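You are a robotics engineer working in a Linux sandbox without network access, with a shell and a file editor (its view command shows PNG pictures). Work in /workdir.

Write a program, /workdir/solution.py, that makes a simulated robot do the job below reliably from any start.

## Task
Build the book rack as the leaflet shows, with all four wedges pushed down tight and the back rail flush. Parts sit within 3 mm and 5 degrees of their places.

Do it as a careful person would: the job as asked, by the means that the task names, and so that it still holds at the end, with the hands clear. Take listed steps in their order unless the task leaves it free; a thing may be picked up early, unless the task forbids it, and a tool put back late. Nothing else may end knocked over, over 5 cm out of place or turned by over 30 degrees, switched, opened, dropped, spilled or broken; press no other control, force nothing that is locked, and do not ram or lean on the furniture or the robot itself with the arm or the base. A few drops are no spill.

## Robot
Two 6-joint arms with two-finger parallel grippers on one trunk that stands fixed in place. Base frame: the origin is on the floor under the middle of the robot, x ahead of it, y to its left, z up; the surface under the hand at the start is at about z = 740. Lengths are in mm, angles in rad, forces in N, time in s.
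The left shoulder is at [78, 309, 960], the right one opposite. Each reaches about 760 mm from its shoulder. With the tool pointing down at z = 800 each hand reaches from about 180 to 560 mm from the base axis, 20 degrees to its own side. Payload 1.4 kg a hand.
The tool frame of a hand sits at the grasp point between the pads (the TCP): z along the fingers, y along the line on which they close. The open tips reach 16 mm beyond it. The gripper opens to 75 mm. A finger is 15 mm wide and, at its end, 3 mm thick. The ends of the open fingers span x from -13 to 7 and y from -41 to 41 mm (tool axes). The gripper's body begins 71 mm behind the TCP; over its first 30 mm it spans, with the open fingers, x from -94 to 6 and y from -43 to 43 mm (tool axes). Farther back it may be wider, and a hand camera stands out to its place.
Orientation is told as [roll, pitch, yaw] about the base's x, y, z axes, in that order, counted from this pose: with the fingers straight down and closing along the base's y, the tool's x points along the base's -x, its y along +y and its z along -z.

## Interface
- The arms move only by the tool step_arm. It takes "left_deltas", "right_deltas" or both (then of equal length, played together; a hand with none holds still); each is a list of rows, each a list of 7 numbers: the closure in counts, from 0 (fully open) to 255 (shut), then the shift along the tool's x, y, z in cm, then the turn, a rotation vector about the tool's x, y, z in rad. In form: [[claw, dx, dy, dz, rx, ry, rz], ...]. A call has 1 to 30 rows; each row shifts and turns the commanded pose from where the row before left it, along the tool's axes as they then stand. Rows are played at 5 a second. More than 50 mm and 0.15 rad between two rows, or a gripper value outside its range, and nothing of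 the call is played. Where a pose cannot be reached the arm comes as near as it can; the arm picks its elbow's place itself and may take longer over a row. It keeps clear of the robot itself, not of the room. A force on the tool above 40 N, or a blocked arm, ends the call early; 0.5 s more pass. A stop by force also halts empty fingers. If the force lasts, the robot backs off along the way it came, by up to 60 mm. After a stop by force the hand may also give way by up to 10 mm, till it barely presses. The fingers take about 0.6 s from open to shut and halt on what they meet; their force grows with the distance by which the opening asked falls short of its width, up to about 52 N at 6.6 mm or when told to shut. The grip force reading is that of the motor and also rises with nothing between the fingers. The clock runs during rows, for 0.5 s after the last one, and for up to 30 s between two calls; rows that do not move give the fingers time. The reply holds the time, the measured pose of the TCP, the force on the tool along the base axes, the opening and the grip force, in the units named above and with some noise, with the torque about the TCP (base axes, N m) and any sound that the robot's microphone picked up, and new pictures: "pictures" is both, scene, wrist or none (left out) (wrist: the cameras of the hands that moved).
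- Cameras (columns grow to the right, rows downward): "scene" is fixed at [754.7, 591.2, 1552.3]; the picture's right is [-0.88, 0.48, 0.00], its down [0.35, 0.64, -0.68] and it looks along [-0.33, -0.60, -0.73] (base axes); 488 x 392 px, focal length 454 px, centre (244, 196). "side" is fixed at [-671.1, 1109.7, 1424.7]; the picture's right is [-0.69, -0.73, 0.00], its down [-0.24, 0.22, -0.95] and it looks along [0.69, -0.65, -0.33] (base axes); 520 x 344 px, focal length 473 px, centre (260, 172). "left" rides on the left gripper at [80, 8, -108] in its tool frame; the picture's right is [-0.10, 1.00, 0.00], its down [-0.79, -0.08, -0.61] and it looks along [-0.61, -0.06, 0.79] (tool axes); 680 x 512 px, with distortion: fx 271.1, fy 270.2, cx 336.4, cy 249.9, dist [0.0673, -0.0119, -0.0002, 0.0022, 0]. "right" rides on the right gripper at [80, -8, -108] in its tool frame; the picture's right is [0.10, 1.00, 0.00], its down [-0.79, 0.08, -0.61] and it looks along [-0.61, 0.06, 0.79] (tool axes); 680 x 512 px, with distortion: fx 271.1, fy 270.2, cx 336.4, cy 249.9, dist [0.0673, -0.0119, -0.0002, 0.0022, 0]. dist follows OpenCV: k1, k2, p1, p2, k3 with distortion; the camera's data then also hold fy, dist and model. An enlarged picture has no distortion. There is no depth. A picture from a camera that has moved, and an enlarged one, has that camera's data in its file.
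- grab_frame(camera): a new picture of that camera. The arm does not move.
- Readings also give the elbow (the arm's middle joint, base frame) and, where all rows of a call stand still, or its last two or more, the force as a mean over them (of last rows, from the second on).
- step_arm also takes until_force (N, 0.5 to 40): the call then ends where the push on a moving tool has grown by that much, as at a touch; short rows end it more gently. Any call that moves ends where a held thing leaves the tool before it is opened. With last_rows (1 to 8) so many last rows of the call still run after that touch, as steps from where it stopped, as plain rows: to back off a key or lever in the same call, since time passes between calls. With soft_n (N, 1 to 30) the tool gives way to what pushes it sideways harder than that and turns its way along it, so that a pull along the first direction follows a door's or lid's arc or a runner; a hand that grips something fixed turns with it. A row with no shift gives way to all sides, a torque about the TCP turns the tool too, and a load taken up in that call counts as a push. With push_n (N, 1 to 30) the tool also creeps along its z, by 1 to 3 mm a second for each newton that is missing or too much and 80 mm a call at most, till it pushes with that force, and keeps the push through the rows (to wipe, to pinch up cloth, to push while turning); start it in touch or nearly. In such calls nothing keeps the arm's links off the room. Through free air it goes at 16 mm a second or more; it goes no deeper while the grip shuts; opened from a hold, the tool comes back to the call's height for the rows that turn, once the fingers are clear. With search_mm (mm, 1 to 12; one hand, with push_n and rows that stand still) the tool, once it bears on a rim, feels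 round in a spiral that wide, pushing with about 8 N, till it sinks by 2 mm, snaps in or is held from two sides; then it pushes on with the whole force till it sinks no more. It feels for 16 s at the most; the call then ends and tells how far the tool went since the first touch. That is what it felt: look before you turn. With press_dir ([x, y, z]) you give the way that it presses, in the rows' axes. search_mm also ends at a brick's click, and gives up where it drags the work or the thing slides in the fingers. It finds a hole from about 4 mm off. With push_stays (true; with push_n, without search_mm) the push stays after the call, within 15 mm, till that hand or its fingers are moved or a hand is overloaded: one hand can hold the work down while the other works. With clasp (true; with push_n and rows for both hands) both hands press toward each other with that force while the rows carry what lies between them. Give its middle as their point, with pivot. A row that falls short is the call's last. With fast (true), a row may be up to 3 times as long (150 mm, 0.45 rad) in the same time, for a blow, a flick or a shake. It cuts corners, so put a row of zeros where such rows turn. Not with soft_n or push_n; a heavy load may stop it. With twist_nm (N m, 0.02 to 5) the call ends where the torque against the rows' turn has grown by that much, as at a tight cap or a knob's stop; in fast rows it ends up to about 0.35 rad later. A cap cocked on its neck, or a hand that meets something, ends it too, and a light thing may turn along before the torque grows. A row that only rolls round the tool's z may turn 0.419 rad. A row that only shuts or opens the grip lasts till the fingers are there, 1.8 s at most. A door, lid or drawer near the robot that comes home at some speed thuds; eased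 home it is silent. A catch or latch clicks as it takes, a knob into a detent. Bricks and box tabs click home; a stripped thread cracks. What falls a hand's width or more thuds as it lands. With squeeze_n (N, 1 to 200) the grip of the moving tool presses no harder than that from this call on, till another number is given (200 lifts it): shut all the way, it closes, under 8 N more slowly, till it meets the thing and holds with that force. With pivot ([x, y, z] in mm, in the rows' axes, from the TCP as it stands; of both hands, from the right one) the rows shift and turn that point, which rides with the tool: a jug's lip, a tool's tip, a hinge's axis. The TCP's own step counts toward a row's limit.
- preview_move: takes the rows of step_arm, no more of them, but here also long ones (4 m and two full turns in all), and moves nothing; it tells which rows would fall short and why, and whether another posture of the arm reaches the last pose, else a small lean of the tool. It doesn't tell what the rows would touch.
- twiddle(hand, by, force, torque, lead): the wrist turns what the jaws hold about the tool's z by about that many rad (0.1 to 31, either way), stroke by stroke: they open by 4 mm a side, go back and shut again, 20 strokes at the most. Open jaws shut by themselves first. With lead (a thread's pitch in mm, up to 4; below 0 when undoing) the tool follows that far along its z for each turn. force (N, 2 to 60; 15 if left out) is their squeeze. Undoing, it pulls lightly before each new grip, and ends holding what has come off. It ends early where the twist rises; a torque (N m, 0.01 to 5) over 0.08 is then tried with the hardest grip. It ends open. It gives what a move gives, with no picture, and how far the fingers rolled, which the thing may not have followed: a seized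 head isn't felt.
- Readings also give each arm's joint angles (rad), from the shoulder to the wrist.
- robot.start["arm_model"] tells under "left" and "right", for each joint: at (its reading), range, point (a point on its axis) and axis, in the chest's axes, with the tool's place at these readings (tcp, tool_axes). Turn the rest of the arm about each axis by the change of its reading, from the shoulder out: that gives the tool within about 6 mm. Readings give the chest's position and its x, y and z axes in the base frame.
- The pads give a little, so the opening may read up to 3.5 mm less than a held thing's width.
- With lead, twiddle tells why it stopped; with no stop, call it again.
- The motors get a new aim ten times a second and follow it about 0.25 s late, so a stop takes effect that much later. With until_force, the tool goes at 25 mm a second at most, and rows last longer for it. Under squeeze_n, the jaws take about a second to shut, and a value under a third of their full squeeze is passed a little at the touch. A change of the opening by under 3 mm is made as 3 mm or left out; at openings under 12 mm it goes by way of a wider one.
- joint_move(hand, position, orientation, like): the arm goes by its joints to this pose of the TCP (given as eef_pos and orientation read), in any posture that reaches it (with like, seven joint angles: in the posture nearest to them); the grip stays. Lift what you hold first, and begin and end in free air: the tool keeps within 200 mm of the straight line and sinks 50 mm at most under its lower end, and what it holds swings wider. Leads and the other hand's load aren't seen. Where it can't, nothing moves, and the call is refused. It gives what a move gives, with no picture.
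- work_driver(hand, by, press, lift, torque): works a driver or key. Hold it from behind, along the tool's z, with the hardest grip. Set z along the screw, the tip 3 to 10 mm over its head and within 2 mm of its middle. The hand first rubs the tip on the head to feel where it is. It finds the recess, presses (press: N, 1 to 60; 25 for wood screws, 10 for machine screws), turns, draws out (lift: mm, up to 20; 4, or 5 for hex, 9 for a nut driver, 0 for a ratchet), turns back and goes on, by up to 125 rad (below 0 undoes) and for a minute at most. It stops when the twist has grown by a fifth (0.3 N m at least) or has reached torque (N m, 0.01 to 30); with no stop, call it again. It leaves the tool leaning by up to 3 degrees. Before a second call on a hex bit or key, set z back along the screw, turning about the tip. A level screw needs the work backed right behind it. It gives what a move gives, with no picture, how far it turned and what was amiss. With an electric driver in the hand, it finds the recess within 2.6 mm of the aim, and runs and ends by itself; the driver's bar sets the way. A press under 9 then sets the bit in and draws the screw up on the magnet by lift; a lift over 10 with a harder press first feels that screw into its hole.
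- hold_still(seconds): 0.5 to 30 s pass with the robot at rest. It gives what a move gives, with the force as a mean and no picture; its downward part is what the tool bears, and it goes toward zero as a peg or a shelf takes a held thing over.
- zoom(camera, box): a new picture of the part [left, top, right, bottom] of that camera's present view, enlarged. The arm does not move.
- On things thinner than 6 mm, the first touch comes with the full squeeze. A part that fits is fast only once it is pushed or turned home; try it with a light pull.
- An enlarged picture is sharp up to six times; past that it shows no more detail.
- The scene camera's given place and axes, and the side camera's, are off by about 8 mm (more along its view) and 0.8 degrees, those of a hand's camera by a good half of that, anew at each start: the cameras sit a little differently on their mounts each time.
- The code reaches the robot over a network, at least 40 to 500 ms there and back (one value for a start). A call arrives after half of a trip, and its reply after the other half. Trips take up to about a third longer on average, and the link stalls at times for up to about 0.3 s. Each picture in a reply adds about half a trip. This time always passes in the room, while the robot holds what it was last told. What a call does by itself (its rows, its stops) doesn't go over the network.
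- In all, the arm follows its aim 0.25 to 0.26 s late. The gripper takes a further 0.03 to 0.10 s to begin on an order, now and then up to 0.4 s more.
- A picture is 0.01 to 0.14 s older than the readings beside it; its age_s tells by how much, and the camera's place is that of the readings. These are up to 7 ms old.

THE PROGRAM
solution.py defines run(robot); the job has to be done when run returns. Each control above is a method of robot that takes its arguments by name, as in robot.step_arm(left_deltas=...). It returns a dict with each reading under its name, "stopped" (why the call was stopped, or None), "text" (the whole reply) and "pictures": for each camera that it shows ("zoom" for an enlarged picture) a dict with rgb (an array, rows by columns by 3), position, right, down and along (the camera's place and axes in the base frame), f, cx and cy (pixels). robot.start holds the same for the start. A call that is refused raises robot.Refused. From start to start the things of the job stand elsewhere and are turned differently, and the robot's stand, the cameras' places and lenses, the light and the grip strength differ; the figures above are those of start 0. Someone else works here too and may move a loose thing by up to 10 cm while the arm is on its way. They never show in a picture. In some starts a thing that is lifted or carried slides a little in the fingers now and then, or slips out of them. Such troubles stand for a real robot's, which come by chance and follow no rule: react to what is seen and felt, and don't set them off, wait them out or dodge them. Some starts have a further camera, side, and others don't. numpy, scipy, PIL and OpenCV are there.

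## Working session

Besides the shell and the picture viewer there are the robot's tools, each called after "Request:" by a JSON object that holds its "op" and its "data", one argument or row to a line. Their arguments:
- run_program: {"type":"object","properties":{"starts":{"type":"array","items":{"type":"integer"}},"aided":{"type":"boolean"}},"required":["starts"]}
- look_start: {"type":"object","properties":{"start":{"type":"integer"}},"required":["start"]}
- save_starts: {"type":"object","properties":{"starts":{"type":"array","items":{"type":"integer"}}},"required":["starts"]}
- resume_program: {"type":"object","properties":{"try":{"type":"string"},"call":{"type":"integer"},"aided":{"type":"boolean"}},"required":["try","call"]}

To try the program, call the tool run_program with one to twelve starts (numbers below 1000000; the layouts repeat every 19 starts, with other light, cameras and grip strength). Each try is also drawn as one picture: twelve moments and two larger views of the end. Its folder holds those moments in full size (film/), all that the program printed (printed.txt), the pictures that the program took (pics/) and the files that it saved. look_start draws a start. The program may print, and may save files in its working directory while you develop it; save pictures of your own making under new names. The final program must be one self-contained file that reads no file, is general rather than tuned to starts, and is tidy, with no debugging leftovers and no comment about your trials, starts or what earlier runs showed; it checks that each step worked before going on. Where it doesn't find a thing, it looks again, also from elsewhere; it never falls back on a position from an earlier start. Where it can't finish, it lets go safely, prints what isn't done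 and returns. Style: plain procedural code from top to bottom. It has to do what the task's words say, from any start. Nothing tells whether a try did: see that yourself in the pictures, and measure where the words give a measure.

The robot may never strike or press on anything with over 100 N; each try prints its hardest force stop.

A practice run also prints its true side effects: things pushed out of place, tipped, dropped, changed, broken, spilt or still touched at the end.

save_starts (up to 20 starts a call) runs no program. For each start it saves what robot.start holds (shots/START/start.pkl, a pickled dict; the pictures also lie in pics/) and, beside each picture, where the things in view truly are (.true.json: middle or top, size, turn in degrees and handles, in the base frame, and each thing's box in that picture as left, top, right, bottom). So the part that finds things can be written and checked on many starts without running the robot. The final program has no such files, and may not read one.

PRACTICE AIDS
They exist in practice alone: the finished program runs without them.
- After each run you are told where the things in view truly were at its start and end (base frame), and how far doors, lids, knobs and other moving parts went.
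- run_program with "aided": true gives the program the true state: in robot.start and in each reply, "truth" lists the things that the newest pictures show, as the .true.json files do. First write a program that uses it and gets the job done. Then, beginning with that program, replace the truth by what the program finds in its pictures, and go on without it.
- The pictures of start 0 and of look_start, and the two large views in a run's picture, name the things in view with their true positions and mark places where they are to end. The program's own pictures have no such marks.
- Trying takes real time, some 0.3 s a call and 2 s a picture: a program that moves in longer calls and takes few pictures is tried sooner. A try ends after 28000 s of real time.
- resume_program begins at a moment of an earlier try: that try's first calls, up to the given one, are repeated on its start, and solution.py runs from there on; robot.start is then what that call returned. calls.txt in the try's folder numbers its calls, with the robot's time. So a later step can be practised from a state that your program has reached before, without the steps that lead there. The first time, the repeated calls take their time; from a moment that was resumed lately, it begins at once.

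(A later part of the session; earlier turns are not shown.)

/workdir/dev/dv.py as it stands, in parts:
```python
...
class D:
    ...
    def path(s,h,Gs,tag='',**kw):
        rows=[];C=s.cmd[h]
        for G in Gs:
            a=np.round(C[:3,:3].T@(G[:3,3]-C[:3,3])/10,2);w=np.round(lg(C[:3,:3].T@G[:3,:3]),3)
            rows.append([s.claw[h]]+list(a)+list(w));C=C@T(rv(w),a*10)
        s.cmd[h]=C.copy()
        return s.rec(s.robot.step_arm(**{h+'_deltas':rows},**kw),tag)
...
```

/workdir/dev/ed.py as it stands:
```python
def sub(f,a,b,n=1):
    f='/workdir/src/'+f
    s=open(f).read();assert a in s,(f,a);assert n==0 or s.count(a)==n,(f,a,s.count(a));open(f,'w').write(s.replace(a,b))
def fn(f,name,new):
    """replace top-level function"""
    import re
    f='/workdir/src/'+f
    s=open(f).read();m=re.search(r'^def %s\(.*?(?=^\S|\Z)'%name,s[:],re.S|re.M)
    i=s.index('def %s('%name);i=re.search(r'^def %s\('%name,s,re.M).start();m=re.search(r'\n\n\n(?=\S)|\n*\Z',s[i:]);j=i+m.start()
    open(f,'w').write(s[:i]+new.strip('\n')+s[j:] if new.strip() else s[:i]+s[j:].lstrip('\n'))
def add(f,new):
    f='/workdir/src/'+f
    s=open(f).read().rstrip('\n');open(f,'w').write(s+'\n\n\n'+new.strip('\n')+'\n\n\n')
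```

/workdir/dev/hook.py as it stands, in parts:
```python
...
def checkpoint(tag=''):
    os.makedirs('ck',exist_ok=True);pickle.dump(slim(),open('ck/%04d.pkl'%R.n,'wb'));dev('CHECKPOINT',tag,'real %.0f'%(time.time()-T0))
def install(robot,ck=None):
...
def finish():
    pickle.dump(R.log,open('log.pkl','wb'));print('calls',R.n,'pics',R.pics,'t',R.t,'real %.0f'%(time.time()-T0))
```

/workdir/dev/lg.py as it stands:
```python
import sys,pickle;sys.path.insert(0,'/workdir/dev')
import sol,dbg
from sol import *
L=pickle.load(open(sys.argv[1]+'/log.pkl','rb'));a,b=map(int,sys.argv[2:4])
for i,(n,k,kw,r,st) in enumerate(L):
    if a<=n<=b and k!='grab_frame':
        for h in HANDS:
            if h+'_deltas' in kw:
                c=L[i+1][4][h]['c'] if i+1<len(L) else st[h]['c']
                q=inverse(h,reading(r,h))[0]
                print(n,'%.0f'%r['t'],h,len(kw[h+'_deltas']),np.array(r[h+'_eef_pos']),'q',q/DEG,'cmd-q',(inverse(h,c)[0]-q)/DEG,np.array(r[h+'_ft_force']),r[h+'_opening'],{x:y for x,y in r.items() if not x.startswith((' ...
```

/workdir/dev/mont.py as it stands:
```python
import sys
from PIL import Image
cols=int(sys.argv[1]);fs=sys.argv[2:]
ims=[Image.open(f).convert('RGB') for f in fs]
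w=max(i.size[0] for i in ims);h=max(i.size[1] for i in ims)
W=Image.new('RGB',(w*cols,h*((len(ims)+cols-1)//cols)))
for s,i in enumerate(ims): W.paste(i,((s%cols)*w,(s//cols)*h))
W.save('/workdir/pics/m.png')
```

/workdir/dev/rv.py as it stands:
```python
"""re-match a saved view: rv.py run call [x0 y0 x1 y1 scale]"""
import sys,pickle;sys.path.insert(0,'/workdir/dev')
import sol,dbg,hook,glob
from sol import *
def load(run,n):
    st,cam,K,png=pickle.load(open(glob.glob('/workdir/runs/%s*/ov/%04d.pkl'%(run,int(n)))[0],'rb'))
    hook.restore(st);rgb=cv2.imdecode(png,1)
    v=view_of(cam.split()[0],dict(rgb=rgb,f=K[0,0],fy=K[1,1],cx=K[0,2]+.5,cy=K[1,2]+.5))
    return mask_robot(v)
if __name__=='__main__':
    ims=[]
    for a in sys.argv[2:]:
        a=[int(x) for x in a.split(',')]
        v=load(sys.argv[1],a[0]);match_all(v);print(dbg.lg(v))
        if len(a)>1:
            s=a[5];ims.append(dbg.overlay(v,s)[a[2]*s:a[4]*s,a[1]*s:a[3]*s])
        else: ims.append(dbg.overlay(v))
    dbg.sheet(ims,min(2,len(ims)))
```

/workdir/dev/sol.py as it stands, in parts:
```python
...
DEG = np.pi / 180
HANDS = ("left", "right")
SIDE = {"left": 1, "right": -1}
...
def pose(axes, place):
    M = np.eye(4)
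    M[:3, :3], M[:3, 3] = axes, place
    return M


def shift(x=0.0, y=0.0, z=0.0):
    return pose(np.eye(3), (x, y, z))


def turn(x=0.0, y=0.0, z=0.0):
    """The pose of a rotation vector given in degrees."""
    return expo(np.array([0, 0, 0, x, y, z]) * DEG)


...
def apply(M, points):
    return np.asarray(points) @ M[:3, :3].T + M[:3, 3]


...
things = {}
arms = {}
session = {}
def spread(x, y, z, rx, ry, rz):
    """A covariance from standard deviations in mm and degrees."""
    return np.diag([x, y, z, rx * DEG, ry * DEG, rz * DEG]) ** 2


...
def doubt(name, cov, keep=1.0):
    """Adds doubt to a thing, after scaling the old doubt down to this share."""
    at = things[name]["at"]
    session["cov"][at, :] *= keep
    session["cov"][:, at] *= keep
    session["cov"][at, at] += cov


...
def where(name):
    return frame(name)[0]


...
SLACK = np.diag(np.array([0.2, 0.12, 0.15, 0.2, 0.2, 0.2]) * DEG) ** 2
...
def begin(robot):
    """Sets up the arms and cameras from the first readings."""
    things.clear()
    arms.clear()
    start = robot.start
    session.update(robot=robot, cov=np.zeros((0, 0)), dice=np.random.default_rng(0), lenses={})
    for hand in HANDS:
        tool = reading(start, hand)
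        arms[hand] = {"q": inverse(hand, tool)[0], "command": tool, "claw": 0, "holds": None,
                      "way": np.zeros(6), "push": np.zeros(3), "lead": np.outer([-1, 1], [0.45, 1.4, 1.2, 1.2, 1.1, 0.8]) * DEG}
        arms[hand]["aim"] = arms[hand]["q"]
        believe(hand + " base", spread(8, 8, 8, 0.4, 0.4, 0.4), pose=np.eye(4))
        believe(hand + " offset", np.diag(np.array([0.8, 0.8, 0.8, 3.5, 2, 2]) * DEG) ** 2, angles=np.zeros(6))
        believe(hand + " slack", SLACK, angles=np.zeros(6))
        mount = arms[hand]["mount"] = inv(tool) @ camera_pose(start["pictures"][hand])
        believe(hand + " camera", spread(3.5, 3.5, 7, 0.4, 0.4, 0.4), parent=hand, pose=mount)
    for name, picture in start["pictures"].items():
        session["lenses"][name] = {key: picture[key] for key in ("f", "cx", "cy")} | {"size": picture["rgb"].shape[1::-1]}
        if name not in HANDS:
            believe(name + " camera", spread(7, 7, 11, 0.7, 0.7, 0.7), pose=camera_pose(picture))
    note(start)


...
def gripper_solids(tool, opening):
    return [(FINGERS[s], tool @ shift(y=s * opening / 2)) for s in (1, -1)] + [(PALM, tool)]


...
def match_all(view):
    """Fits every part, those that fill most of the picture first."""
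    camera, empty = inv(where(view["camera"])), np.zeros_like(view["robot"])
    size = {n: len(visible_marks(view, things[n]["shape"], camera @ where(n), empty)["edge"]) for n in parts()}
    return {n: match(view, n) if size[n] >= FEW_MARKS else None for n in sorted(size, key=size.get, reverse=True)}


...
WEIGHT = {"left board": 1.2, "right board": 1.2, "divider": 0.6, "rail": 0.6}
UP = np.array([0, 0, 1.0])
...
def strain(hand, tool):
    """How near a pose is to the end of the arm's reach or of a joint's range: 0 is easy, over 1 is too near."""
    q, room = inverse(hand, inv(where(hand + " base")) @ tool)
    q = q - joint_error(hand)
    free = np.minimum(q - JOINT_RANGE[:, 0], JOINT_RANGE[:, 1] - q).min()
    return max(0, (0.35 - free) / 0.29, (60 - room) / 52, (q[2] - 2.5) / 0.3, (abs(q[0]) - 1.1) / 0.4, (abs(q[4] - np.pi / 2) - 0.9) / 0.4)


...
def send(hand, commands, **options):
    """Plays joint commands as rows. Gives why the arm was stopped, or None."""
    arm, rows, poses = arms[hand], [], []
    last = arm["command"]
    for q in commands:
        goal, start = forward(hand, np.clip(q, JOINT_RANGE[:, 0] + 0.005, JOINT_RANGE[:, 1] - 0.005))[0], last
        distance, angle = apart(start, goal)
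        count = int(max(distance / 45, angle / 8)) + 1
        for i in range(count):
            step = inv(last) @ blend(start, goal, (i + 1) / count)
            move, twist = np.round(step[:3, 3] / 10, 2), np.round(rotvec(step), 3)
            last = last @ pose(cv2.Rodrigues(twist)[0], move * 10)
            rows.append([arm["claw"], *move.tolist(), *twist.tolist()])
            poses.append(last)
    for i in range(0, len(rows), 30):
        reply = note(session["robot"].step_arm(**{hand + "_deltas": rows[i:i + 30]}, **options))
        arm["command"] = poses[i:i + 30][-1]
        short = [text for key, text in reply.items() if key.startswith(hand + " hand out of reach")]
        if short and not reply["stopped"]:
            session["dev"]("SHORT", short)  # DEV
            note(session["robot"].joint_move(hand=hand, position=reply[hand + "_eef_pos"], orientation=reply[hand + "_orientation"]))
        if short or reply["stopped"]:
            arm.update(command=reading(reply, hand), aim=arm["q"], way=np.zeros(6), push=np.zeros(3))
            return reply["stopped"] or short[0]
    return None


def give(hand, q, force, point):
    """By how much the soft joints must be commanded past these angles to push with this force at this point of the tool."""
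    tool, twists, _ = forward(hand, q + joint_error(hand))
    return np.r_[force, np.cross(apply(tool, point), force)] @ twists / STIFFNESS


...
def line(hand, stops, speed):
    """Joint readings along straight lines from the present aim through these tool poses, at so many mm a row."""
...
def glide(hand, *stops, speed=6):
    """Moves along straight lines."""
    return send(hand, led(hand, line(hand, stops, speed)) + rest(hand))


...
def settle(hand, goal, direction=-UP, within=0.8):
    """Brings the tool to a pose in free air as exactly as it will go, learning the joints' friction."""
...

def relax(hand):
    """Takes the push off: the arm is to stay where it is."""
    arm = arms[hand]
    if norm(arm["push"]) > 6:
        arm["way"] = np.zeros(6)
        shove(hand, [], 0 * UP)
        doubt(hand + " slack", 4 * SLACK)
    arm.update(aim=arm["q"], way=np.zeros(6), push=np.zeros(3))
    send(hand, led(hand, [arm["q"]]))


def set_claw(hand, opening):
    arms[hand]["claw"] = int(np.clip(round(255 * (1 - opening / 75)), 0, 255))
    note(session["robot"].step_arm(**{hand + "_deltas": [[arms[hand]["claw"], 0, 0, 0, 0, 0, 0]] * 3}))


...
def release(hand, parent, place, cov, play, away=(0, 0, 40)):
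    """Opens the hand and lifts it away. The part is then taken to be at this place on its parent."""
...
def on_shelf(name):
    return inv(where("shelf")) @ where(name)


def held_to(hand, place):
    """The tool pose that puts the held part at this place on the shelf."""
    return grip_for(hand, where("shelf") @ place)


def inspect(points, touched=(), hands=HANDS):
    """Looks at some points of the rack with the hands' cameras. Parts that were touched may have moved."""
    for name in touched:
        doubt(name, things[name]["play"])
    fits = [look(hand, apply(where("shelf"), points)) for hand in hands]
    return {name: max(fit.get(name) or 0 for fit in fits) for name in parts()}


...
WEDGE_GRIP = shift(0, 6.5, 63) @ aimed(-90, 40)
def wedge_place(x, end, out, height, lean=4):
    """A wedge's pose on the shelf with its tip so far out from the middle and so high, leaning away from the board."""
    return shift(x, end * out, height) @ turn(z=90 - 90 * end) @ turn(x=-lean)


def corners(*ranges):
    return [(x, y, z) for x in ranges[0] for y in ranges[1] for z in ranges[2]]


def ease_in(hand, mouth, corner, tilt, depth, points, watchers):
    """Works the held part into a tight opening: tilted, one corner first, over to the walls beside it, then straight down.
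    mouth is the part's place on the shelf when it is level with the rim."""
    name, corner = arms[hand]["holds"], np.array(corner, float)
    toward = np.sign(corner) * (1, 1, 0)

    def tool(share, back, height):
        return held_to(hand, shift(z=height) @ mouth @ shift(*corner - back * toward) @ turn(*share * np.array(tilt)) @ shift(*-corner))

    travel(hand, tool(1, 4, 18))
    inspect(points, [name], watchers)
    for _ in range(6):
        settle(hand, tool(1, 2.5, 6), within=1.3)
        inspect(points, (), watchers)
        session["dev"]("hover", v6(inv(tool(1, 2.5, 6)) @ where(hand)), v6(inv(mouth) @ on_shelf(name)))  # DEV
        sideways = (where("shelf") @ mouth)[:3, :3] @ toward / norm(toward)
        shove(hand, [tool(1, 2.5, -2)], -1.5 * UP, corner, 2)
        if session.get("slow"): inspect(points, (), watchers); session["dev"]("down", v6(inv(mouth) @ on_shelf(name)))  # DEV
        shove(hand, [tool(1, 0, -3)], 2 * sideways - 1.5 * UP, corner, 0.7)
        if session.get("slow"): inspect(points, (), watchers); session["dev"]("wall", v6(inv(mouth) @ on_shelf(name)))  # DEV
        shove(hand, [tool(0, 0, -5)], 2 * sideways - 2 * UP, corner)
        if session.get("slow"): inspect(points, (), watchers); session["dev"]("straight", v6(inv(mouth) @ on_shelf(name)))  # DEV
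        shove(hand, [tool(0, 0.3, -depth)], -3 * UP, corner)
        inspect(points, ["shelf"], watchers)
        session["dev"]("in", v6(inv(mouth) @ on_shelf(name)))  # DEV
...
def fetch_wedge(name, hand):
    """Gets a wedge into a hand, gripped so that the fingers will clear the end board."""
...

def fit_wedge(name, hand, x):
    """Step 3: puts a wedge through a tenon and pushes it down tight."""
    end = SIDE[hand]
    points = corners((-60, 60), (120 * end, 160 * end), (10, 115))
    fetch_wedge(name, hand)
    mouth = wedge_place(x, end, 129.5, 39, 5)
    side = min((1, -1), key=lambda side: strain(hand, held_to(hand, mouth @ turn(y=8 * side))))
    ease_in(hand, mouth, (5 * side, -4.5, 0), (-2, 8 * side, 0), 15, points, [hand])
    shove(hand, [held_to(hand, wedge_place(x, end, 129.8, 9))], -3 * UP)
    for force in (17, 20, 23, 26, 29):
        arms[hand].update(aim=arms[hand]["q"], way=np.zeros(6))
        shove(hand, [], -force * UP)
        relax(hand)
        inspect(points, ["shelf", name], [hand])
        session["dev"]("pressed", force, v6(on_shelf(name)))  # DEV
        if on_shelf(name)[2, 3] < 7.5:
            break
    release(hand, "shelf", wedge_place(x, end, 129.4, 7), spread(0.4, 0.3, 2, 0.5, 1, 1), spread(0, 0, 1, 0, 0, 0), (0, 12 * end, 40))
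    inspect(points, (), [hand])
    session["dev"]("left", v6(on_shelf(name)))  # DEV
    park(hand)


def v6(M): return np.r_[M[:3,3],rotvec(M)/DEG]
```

```bash
cd /workdir; python3 dev/mont.py 3 runs/023*/ov/0{299,304,308,312,316,320}.jpg; python3 dev/lg.py runs/023_start16 298 318 | cut -c1-170;  python3 dev/lg.py runs/023_start16 264 269 | cut -c1-170; python3 dev/lg.py runs/023_start16 188 201 | cut -c1-170; awk '$1>=299 && $1<=320' runs/023*/dev.txt | grep ' see '
```

```text
298 707 left 3 [314.4  15.9 833.9] q [ 36.37  15.61 133.86  -5.75  52.49 -42.06] cmd-q [0.1  1.66 0.79 1.41 0.93 0.61] [2.  0.1 5. ] 8.9 {}
300 710 left 6 [315.3  15.3 827.8] q [ 36.47  16.83 134.11  -7.38  52.83 -41.55] cmd-q [0.9  3.4  0.79 0.43 2.87 0.43] [-2.7  6.2 14.1] 8.9 {}
301 712 left 7 [313.2  18.1 824.7] q [ 36.38  17.01 134.21  -6.65  52.99 -41.6 ] cmd-q [0.15 4.01 3.   9.4  7.44 0.05] [ 0.6 -2.1 15.1] 8.9 {}
302 714 left 8 [316.8  15.5 828.7] q [ 36.35  16.74 133.98  -7.29  52.93 -41.69] cmd-q [ 0.17  0.02 -0.11 -0.05  0.08  0.2 ] [ 2.4 -1.5  1.7] 8.9 {}
303 715 left 1 [317.2  15.8 828.7] q [ 36.27  16.77 133.92  -7.21  52.87 -41.78] cmd-q [ 0.15 -0.1  -0.2  -0.02  0.25  0.19] [-0.5 -1.3  0.6] 8.9 {}
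305 719 left 10 [312.3  18.8 822.6] q [ 36.49  17.24 134.25  -6.52  53.24 -41.79] cmd-q [-0.22  4.52  3.26 11.18  8.27  0.11] [ 0.  -1.9 17. ] 8.9 {}
306 722 left 10 [317.2  16.3 827.7] q [ 36.29  16.85 134.04  -7.35  53.09 -41.8 ] cmd-q [-0.03 -0.12 -0.4   0.13 -0.13  0.23] [-1.1 -1.8  0.8] 8.9 {}
307 722 left 1 [316.9  15.9 827.8] q [ 36.41  16.79 134.12  -7.51  53.21 -41.68] cmd-q [-0.06 -0.01 -0.34  0.21  0.07 -0.02] [-0.6 -1.3  0.6] 8.9 {}
309 726 left 11 [310.   18.9 819.8] q [ 36.88  17.48 134.47  -6.62  53.71 -41.72] cmd-q [-0.48  5.21  3.56 12.92  9.2  -0.07] [-0.2 -3.3 16.5] 8.9 {}
310 729 left 11 [316.9  15.4 825.7] q [ 36.68  17.19 133.88  -7.36  53.71 -41.87] cmd-q [-0.31 -0.29 -0.35  0.18 -0.49  0.2 ] [-1.4 -1.7 -0.8] 8.9 {}
311 730 left 1 [316.5  14.9 825.7] q [ 36.73  17.22 133.92  -7.5   53.59 -41.86] cmd-q [-0.   -0.08 -0.29  0.14  0.26  0.08] [-1.4 -0.4  0.3] 8.9 {}
313 734 left 12 [308.9  17.8 812.5] q [ 37.48  18.77 134.51  -7.6   54.6  -41.62] cmd-q [-0.68  4.99  4.1  15.29  9.74 -0.08] [ 2.6 -4.7 18.1] 8.9 {}
314 737 left 12 [316.6  14.4 819.2] q [ 37.19  18.33 133.98  -8.43  54.6  -41.87] cmd-q [-0.41 -1.09 -0.42  0.96 -0.83  0.23] [ 1.3 -3.  -1.7] 8.9 {}
315 738 left 1 [316.6  13.4 819.1] q [ 37.27  18.47 133.89  -8.56  54.48 -41.95] cmd-q [-0.04 -0.2  -0.18  0.2   0.26  0.15] [-0.1 -0.3  2.5] 8.9 {}
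317 739 left 1 [316.1  12.7 819.5] q [ 37.44  18.38 133.93  -8.63  54.6  -41.84] cmd-q [-0.15  0.11 -0.41  0.15 -0.03  0.02] [-0.5  0.2  1.9] 8.9 {}
318 741 left 3 [315.9  12.5 819.6] q [ 37.48  18.37 133.91  -8.59  54.59 -41.86] cmd-q [-0.19  0.13 -0.39  0.11 -0.01  0.04] [-0.3  0.5  0.3] 27.0 {}
264 642 left 3 [380.1  10.6 826.5] q [ 32.58  26.78 115.74   7.15  53.84 -48.65] cmd-q [ 0.06  1.54  0.86  1.06  1.74 -0.45] [1.5 0.7 4.3] 9.2 {}
266 645 left 6 [379.8   8.8 814.5] q [ 32.99  28.67 115.91   5.36  54.34 -48.67] cmd-q [ 0.35  2.27  0.71  1.04  1.95 -0.88] [-0.4  1.3  6.2] 9.2 {}
267 647 left 7 [377.5  11.4 810.3] q [ 32.97  29.03 116.07   5.78  54.63 -48.66] cmd-q [0.14 4.65 2.78 7.6  6.79 0.08] [ 1.2 -0.5 12. ] 9.2 {}
268 649 left 8 [380.7   9.  814.7] q [ 32.88  28.7  115.89   5.22  54.28 -48.67] cmd-q [ 0.21  0.17 -0.39  0.3   0.23  0.08] [-1.3  1.2  1. ] 9.2 {}
269 650 left 1 [381.1   9.3 814.6] q [ 32.84  28.67 115.99   5.03  54.36 -48.58] cmd-q [ 0.14  0.22 -0.51  0.35  0.09  0.  ] [0.5 0.5 0.6] 9.2 {}
188 486 right 4 [ 379.9 -266.   824.8] q [  -9.02   23.56  117.7    44.77   46.27 -101.17] cmd-q [ 0.27  1.6   0.48 -0.54  2.35 -0.47] [ 0.8 -0.6  4.1] 8.9 {}
190 489 right 6 [ 380.3 -264.8  814. ] q [  -8.57   25.19  118.11   42.63   46.7  -100.3 ] cmd-q [ 0.4   1.78  1.54 -2.34  2.87  1.3 ] [-0.3 -0.5  7.4] 8.9 {}
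191 491 right 7 [ 380.  -267.8  810.9] q [  -8.92   25.59  118.23   42.28   47.13 -100.51] cmd-q [ 0.36  3.01  1.53 -2.26  8.31  0.17] [-1.4  1.2 12.7] 8.9 {}
192 493 right 8 [ 380.1 -264.   813.4] q [  -8.56   25.4   118.09   42.63   46.43 -100.33] cmd-q [-0.   -0.19 -0.34  0.11  0.3   0.06] [-3.   0.2 -0.1] 8.9 {}
193 494 right 1 [ 379.7 -263.9  813.4] q [  -8.54   25.41  118.07   42.75   46.45 -100.31] cmd-q [-0.02 -0.   -0.32 -0.06  0.01  0.06] [-2.7  1.1 -0.8] 8.9 {}
195 498 right 10 [ 380.4 -268.4  810. ] q [  -8.96   25.77  118.15   42.18   47.24 -100.55] cmd-q [ 0.14  3.73  1.75 -2.25  9.53 -0.32] [ 1.2  1.6 15.1] 8.9 {}
196 500 right 10 [ 379.8 -264.7  812.7] q [  -8.69   25.53  118.08   42.67   46.46 -100.45] cmd-q [-0.15 -0.   -0.53  0.68  0.02 -0.36] [-0.9  0.5  0.3] 8.9 {}
197 501 right 1 [ 379.8 -264.6  812.7] q [  -8.67   25.52  118.09   42.65   46.45 -100.43] cmd-q [-0.03  0.02 -0.37  0.14  0.03 -0.02] [-1.8 -0.5 -0.2] 8.9 {}
199 505 right 11 [ 380.5 -267.9  808.4] q [  -8.84   26.02  118.22   41.86   47.3  -100.54] cmd-q [-0.05  4.18  2.12 -2.59 11.06 -0.35] [-1.7  2.1 18.2] 8.9 {}
200 508 right 11 [ 380.  -265.   812.1] q [  -8.73   25.66  118.05   42.58   46.46 -100.41] cmd-q [-0.17 -0.   -0.43  0.54  0.07 -0.37] [0.8 0.6 1. ] 8.9 {}
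201 508 right 1 [ 380.  -264.5  812.1] q [  -8.64   25.73  117.95   42.71   46.47 -100.49] cmd-q [-0.1  -0.06 -0.24 -0.08  0.01  0.15] [-1.3  0.3  0. ] 8.9 {}
299 707 see left camera shelf:175/19/0.95/6 leftB:258/1/0.97/1 w2:102/0/0.92/1 w1:37/0/0.86/0
304 715 see left camera shelf:163/24/0.90/1 leftB:255/1/0.90/5 w2:104/0/0.88/1 w1:31/9/0.91/0
308 722 see left camera shelf:168/23/0.98/0 leftB:253/1/0.88/2 w2:103/0/0.87/1 w1:31/9/0.91/0
312 730 see left camera shelf:169/23/0.98/0 leftB:247/1/0.92/4 w2:101/0/0.88/1 w1:28/8/1.00/0
316 738 see left camera shelf:165/22/0.97/0 leftB:244/1/0.96/5 w2:101/0/0.94/0 w1:26/13/0.93/3
320 743 see left camera shelf:192/9/0.95/1 leftB:247/1/0.95/2 rightB:22/1/0.91/18 w2:92/0/0.80/0 w2:92/3/0.98/1 MOVED:0/0/0.00/0 w1:63/6/0.84/2 w1:63/7/0.87/2 divider:12/5/0.97/5
```

View /workdir/pics/m.png

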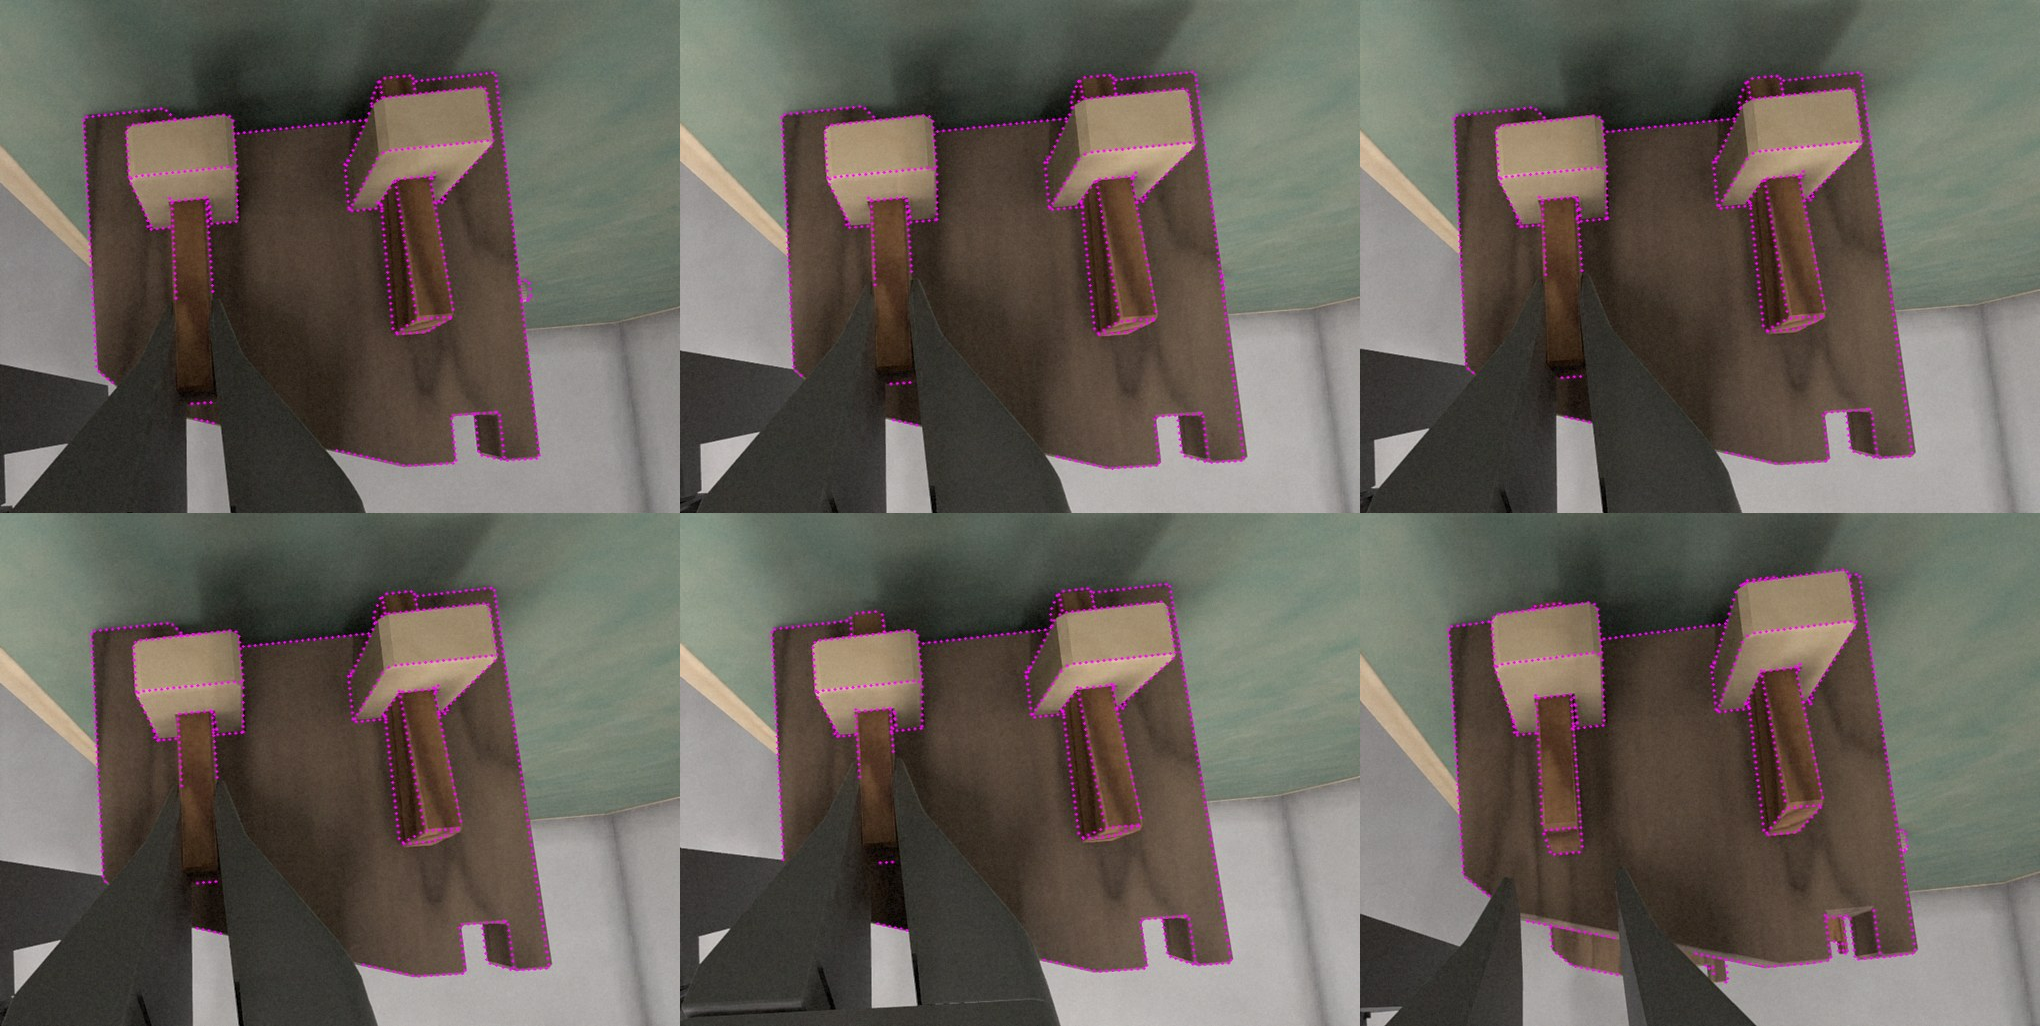

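```bash
cd /workdir; cat > /tmp/t.py <<'E'
import sys,pickle;sys.path.insert(0,'/workdir/dev')
from rv import *
L=pickle.load(open('/workdir/runs/023_start16/log.pkl','rb'))
for n,k,kw,r,st in L:
    for h,ns in (('left',(264,266,267,268,298,300,301,302,305,309,313,314)),('right',(188,190,191,195,199,231,233,234))):
        if n in ns: print(n,h,np.array(r[h+'_ft_force']),np.array(r[h+'_ft_torque']),r[h+'_finger_force'])
for n,h,b,w in ((194,'right','right board','wedge 4'),(237,'right','right board','wedge 3'),(270,'left','left board','wedge 2'),(299,'left','left board','wedge 1'),(304,'left','left board','wedge 1'),(312,'left','left board','wedge 1'),(316,'left','left board','wedge 1')):
    v=load('023',n);match_all(v)
    T=inv(where(b))@where(h);s=SIDE[h]
    D=np.vstack([apply(M,S['dots']) for S,M in gripper_solids(T,9)[:2]]);D=D[D[:,2]<110]
    i=np.argmin(s*D[:,1])
    print(n,'board',dbg.v6(on_shelf(b)),'finger',D[i],'grip',dbg.v6(inv(WEDGE_GRIP)@inv(things[w]['pose'])))
E
python3 /tmp/t.py
```

```text
188 right [ 0.8 -0.6  4.1] [ 0.1   0.11 -0.04] 58.0
190 right [-0.3 -0.5  7.4] [0.05 0.11 0.04] 57.9
191 right [-1.4  1.2 12.7] [ 0.27  0.11 -0.09] 58.0
195 right [ 1.2  1.6 15.1] [ 0.34  0.2  -0.13] 58.4
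199 right [-1.7  2.1 18.2] [ 0.44  0.16 -0.17] 57.3
231 right [0.3 0.7 4.9] [ 0.06  0.13 -0.1 ] 59.1
233 right [-0.3  0.4  7.2] [-0.01  0.09  0.03] 58.3
234 right [ 0.4  1.8 10.3] [ 0.25  0.11 -0.08] 58.1
264 left [1.5 0.7 4.3] [-0.02  0.16  0.  ] 57.9
266 left [-0.4  1.3  6.2] [0.03 0.18 0.  ] 58.2
267 left [ 1.2 -0.5 12. ] [-0.22  0.23 -0.01] 58.0
268 left [-1.3  1.2  1. ] [-0.04 -0.08 -0.05] 58.3
298 left [2.  0.1 5. ] [ 0.05  0.08 -0.02] 57.5
300 left [-2.7  6.2 14.1] [ 0.45  0.21 -0.1 ] 58.2
301 left [ 0.6 -2.1 15.1] [ 0.11  0.24 -0.05] 58.3
302 left [ 2.4 -1.5  1.7] [ 0.49  0.08 -0.07] 57.9
305 left [ 0.  -1.9 17. ] [ 0.15  0.21 -0.13] 58.1
309 left [-0.2 -3.3 16.5] [-0.09  0.24 -0.07] 58.3
313 left [ 2.6 -4.7 18.1] [-0.08  0.3  -0.12] 57.6
314 left [ 1.3 -3.  -1.7] [0.63 0.06 0.01] 58.2
194 board [  -0.74 -116.17   -0.15   -0.09   -0.13   -0.  ] finger [ 39.89 -10.03  65.42] grip [-2.13  0.36 -0.13 -0.01  0.08 -0.95]
237 board [  -0.22 -117.27   -0.     -1.89   -0.18   -0.39] finger [-24.88 -12.79  61.07] grip [ 0.02 -0.08 -0.69 -0.56  2.71 -0.79]
270 board [  0.17 117.02   0.09  -0.28  -0.12   0.27] finger [39.2   9.58 56.71] grip [1.75 0.21 1.96 0.29 0.01 0.61]
299 board [ -0.02 117.51   0.33   1.34  -0.28   0.35] finger [-24.25  17.42  76.57] grip [ 3.04  0.22 -3.53  0.16 -2.85  0.03]
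304 board [ -0.02 117.38   0.3    1.25  -0.26   0.36] finger [-38.79  15.77  70.28] grip [ 3.15  0.23 -3.33  0.02 -3.1   0.09]
312 board [ -0.02 117.3    0.3    1.15  -0.25   0.34] finger [-39.31  14.02  67.1 ] grip [ 3.56  0.18 -3.43 -0.09 -4.08  0.27]
316 board [ -0.01 117.28   0.31   1.13  -0.23   0.33] finger [-24.75  11.55  60.57] grip [ 2.84  0.26  0.76 -0.73 -6.5  -0.57]
```

```bash
cd /workdir; cat > /tmp/t.py <<'E'
import sys,pickle;sys.path.insert(0,'/workdir/dev')
from rv import *
for run,ns,h,w,x in (('023',(289,291,293,295,297,299,304,308,312,316),'left','wedge 1',-32),('023',(254,257,259,261,263,265,270),'left','wedge 2',32),('023',(220,224,226,228,230,232,237),'right','wedge 3',-32)):
  for n in ns:
    try: v=load(run,n)
    except IndexError: print(n,'none');continue
    match_all(v)
    N=wedge_place(x,SIDE[h],129.4,7)
    print(n,'grip',dbg.v6(inv(WEDGE_GRIP)@inv(things[w]['pose'])),'wedge if nominal',dbg.v6(inv(N)@inv(where('shelf'))@where(h)@inv(WEDGE_GRIP)),[l[1:4] for l in v['log'] if l[0]==w])
E
python3 /tmp/t.py; python3 dev/mont.py 3 runs/023*/ov/0{289,291,293,295,297,299}.jpg
```

```text
289 grip [ 2.34  0.04 -2.81 -0.06 -2.2   0.01] wedge if nominal [-4.59  3.15 49.15 -2.51  8.19  0.1 ] [(75, np.float64(11.8), np.float64(0.96))]
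291 grip [ 2.91  0.15 -3.34  0.12 -2.75  0.04] wedge if nominal [-2.3   1.09 39.13 -5.14  8.07  0.13] [(72, np.float64(0.8), np.float64(0.97))]
293 grip [ 3.    0.18 -3.47  0.15 -2.8   0.07] wedge if nominal [-5.2   3.13 33.86 -5.77  8.92  0.28] [(63, np.float64(0.5), np.float64(0.95))]
295 grip [ 3.03  0.2  -3.51  0.17 -2.84  0.08] wedge if nominal [ 0.49 -0.31 30.59 -6.35  8.29 -0.04] [(59, np.float64(0.4), np.float64(0.95))]
297 grip [ 3.06  0.22 -3.56  0.17 -2.86  0.06] wedge if nominal [ 0.58 -0.07 23.88 -3.42  0.33  0.06] [(46, np.float64(0.3), np.float64(0.94))]
299 grip [ 3.04  0.22 -3.53  0.16 -2.85  0.03] wedge if nominal [-0.11  1.93 15.11 -3.52 -0.03  0.08] [(37, np.float64(0.3), np.float64(0.86))]
304 grip [ 3.15  0.23 -3.33  0.02 -3.1   0.09] wedge if nominal [ 0.25  1.53  8.64 -2.79 -0.14  0.42] [(31, np.float64(8.7), np.float64(0.91))]
308 grip [ 3.52  0.2  -3.55 -0.1  -3.52  0.14] wedge if nominal [ 0.35  1.54  7.71 -2.42 -0.3   0.31] [(31, np.float64(8.6), np.float64(0.91))]
312 grip [ 3.56  0.18 -3.43 -0.09 -4.08  0.27] wedge if nominal [ 0.09  1.11  5.44 -1.78 -0.46  0.39] [(28, np.float64(8.4), np.float64(1.0))]
316 grip [ 2.84  0.26  0.76 -0.73 -6.5  -0.57] wedge if nominal [ 0.32 -0.02 -1.3  -1.02 -0.82  0.19] [(26, np.float64(13.1), np.float64(0.93))]
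254 grip [1.27 0.05 1.86 0.01 0.73 0.2 ] wedge if nominal [-7.55  2.34 45.43 -2.37  8.77  0.04] [(84, np.float64(12.2), np.float64(0.97))]
257 grip [1.24 0.03 1.88 0.02 0.72 0.24] wedge if nominal [-1.8   0.59 36.82 -2.24  7.82 -0.05] [(80, np.float64(0.9), np.float64(0.97))]
259 grip [1.27 0.06 1.84 0.08 0.7  0.28] wedge if nominal [-4.32  1.64 29.64 -2.08  8.4  -0.07] [(83, np.float64(0.7), np.float64(0.98))]
261 grip [1.29 0.07 1.85 0.07 0.69 0.26] wedge if nominal [-0.22 -1.45 24.64 -2.35  8.2  -0.22] [(67, np.float64(0.6), np.float64(0.99))]
263 grip [1.31 0.08 1.89 0.1  0.69 0.29] wedge if nominal [ 0.72 -0.75 19.85  0.07  0.1  -0.14] [(55, np.float64(0.6), np.float64(0.96))]
265 grip [1.26 0.08 1.94 0.13 0.72 0.33] wedge if nominal [ 0.02  1.99  7.78  0.79 -0.33 -0.  ] [(42, np.float64(0.6), np.float64(0.93))]
270 grip [1.75 0.21 1.96 0.29 0.01 0.61] wedge if nominal [ 0.21  2.18 -5.14  1.41 -0.4  -0.04] [(38, np.float64(10.3), np.float64(1.0))]
220 grip [ 0.49 -0.08 -1.79 -0.28  2.24 -0.47] wedge if nominal [ 3.94  3.45 50.92 -3.59 -8.34  0.07] [(70, np.float64(11.5), np.float64(1.0))]
224 grip [-0.11 -0.04 -1.02 -0.41  2.85 -0.72] wedge if nominal [ 2.17  4.52 39.37 -0.74 -7.73  0.84] [(73, np.float64(0.8), np.float64(1.0))]
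226 grip [-0.09 -0.03 -1.04 -0.5   2.88 -0.93] wedge if nominal [ 1.72  6.68 31.92  0.2  -7.86  1.29] [(70, np.float64(0.5), np.float64(0.99))]
228 grip [-0.1  -0.03 -1.02 -0.55  2.89 -0.98] wedge if nominal [ 0.39  2.71 27.06 -0.19 -8.26  1.27] [(61, np.float64(0.4), np.float64(0.95))]
230 grip [-0.12 -0.02 -0.99 -0.57  2.9  -1.05] wedge if nominal [-0.32  2.47 25.57  1.77  0.23  1.38] [(59, np.float64(0.4), np.float64(0.97))]
232 grip [-0.15 -0.01 -0.93 -0.63  2.95 -1.15] wedge if nominal [ 0.21  5.15 14.49  2.59  0.26  1.47] [(46, np.float64(0.3), np.float64(1.0))]
237 grip [ 0.02 -0.08 -0.69 -0.56  2.71 -0.79] wedge if nominal [ 0.13  4.75 -0.25  3.36  0.36  1.91] [(38, np.float64(10.0), np.float64(0.98))]
```

View /workdir/pics/m.png

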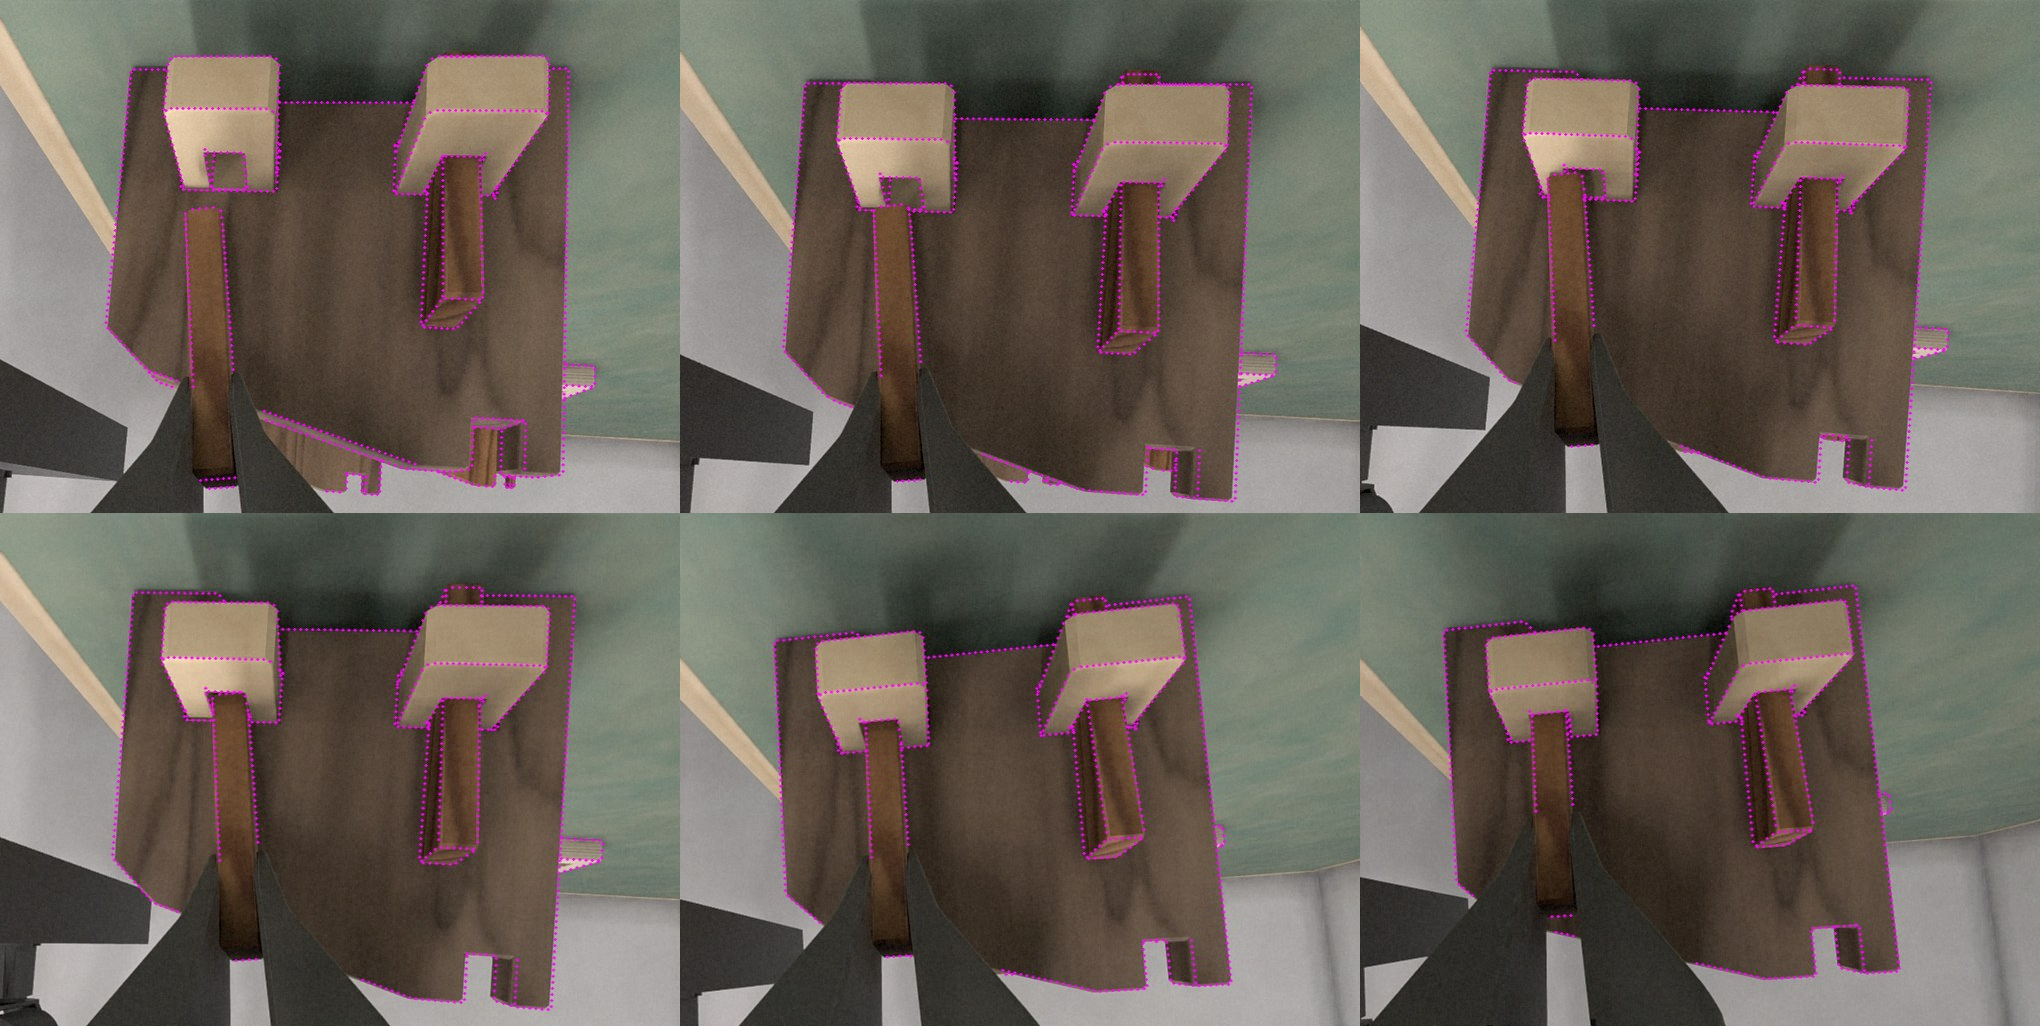

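```bash
cd /workdir; cat > /tmp/e.py <<'E'
import sys;sys.path.insert(0,'/workdir/dev')
from ed import *
fn('e_motion.py','shove','''
def shove(hand, stops, force, point=(0, 0, 0), speed=3):
    """Moves along straight lines, or stays, while the push at a point of the tool changes evenly to this force."""
    arm = arms[hand]
    path = line(hand, stops, speed) if stops else [arm["aim"]] * 8
    pushes = np.linspace(arm["push"], give(hand, path[-1], force, point), len(path) + 1)[1:]
    arm["push"] = pushes[-1]
    return send(hand, led(hand, path) + pushes)
''')
fn('e_motion.py','led','''
def led(hand, path):
    """The commands that take the arm along these joint readings. Each joint is led by as much as friction holds it back."""
    arm, commands = arms[hand], []
    for q in path:
        arm["way"], arm["aim"] = np.clip(arm["way"] + (q - arm["aim"]) / 0.001, -1, 1), q
        lead = arm["lead"].mean(0) + arm["way"] * np.diff(arm["lead"], axis=0)[0] / 2
        commands.append(q + lead + give(hand, q, UP * WEIGHT.get(arm["holds"], 0), (0, 0, 15)))
    return commands
''')
fn('e_motion.py','relax','''
def relax(hand):
    """Takes the push off: the arm is to stay where it is."""
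    arm = arms[hand]
    arm["way"] = np.zeros(6)
    if norm(arm["push"]) > 4 * DEG:
        shove(hand, [], 0 * UP)
        doubt(hand + " slack", 4 * SLACK)
    arm.update(aim=arm["q"], push=np.zeros(6))
    send(hand, led(hand, [arm["q"]]))
''')
sub('e_motion.py','push=np.zeros(3))','push=np.zeros(6))')
sub('c_filter.py','"push": np.zeros(3)','"push": np.zeros(6)')
add('g_hands.py','''
FINGERTIP = np.array([5, 0, 16.0])


def press(hand, spot, axes, force):
    """Presses straight down on a spot with the tips of the shut fingers, and lifts them again."""
    tool = shift(*spot) @ axes @ shift(*-FINGERTIP)
    settle(hand, shift(z=7) @ tool, within=1.5)
    glide(hand, shift(z=-2) @ tool, speed=2.5)
    arms[hand]["aim"] = arms[hand]["q"]
    shove(hand, [], -force * UP, FINGERTIP)
    session["dev"]("press", force, session["robot"].last[hand + "_ft_force"], v6(inv(tool) @ where(hand)))  # DEV
    relax(hand)
    glide(hand, shift(z=12) @ tool)
''')
s=open('/workdir/src/h_steps.py').read()
s=s.replace('''    inspect(points, [name], watchers)
    for _ in range(6):''','''    inspect(points, (), watchers)
    for _ in range(6):''')
s=s.replace('''        shove(hand, [tool(1, 2.5, -2)], -1.5 * UP, corner, 2)''','''        point = apply(things[name]["pose"], corner)
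        shove(hand, [tool(1, 2.5, -2)], -1.5 * UP, point, 2)''').replace('UP, corner','UP, point')
open('/workdir/src/h_steps.py','w').write(s)
fn('h_steps.py','fit_wedge','''
def fit_wedge(name, hand, x):
    """Step 3: puts a wedge through a tenon."""
    end = SIDE[hand]
    points = corners((-60, 60), (120 * end, 160 * end), (10, 115))
    fetch_wedge(name, hand)
    mouth = wedge_place(x, end, 129.5, 39, 5)
    side = min((1, -1), key=lambda side: strain(hand, held_to(hand, mouth @ turn(y=8 * side))))
    ease_in(hand, mouth, (5 * side, -4.5, 0), (-2, 8 * side, 0), 15, points, [hand])
    release(hand, "shelf", wedge_place(x, end, 129.4, 11), spread(0.4, 0.4, 4, 1, 1, 1), spread(0, 0, 2, 0.5, 0, 0), (0, 8 * end, 36))
    set_claw(hand, 0)
    inspect(points, (), [hand])
    session["dev"]("dropped", v6(on_shelf(name)))  # DEV
    for force in session["forces"]:
        press(hand, apply(where(name), (0, 2, 76)), pose((where("shelf") @ wedge_place(x, end, 0, 0) @ WEDGE_GRIP)[:3, :3], (0, 0, 0)), force)
        inspect(points, [name], [hand])
        session["dev"]("pressed", force, v6(on_shelf(name)))  # DEV
''')
E
python3 /tmp/e.py; sh dev/build.sh
cat > solution.py <<'E'
import sys
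sys.path.insert(0,'/workdir/dev')
import sol,hook
from sol import *
from hook import dev
def run(robot):
    R=hook.install(robot,'/workdir/runs/018_start16/ck/0138.pkl')
    for h in HANDS: arms[h]['push']=np.zeros(6)
    session['forces']=(4,8,12,16,20,25)
    try:
        for name,hand,x in (('wedge 4','left',32),('wedge 3','left',-32)):
            fit_wedge(name,hand,x);hook.checkpoint(name)
            glide(hand,shift(z=40)@where(hand))
    except Trouble as e: print(e)
    finally: hook.finish()
E
```

```text
(no output)
```

Request:
{"op": "resume_program", "data": {
  "try": "018_start16",
  "call": 138
}}

```text
start 16: the program ran to its end; ended at 664 s after 148 calls; force stops 0; side effects: none; picture: runs/024_start16/film.png
truly, at the start (base frame, mm): maple shelf middle [544.0, -61.0, 759.0], turned 108.0 degrees; walnut end board middle [515.0, 255.0, 806.0], turned -90.0 degrees; walnut end board middle [515.0, -315.0, 806.0], turned -90.0 degrees; cherry wedge middle [340.0, 260.0, 782.0], turned -90.0 degrees; cherry wedge middle [340.0, 210.0, 782.0], turned -90.0 degrees; cherry wedge middle [340.0, 160.0, 782.0], turned -90.0 degrees; cherry wedge middle [340.0, 110.0, 782.0], turned -90.0 degrees; cherry divider middle [515.0, -385.0, 793.0], turned -90.0 degrees; notched back rail middle [315.0, -62.0, 754.0], turned -74.0 degrees; cherry cap middle [370.0, 490.0, 749.0], turned -90.0 degrees; cherry cap middle [425.0, 490.0, 749.0], turned -90.0 degrees; cherry cap middle [480.0, 490.0, 749.0], turned -90.0 degrees
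truly, at the end (base frame, mm): maple shelf middle [351.0, -121.0, 759.0], turned 89.0 degrees; walnut end board middle [354.0, -4.0, 800.0], turned -91.0 degrees; walnut end board middle [350.0, -239.0, 800.0], turned -91.0 degrees; cherry wedge middle [386.0, 11.0, 782.0], turned -91.0 degrees; cherry wedge middle [321.0, 12.0, 781.0], turned -91.0 degrees; cherry wedge middle [340.0, 160.0, 782.0], turned -90.0 degrees; cherry wedge middle [340.0, 110.0, 782.0], turned -90.0 degrees; cherry divider middle [515.0, -385.0, 793.0], turned -90.0 degrees; notched back rail middle [420.0, -478.0, 754.0], turned -180.0 degrees
calls 286 pics 24 t 664.4 real 377
```

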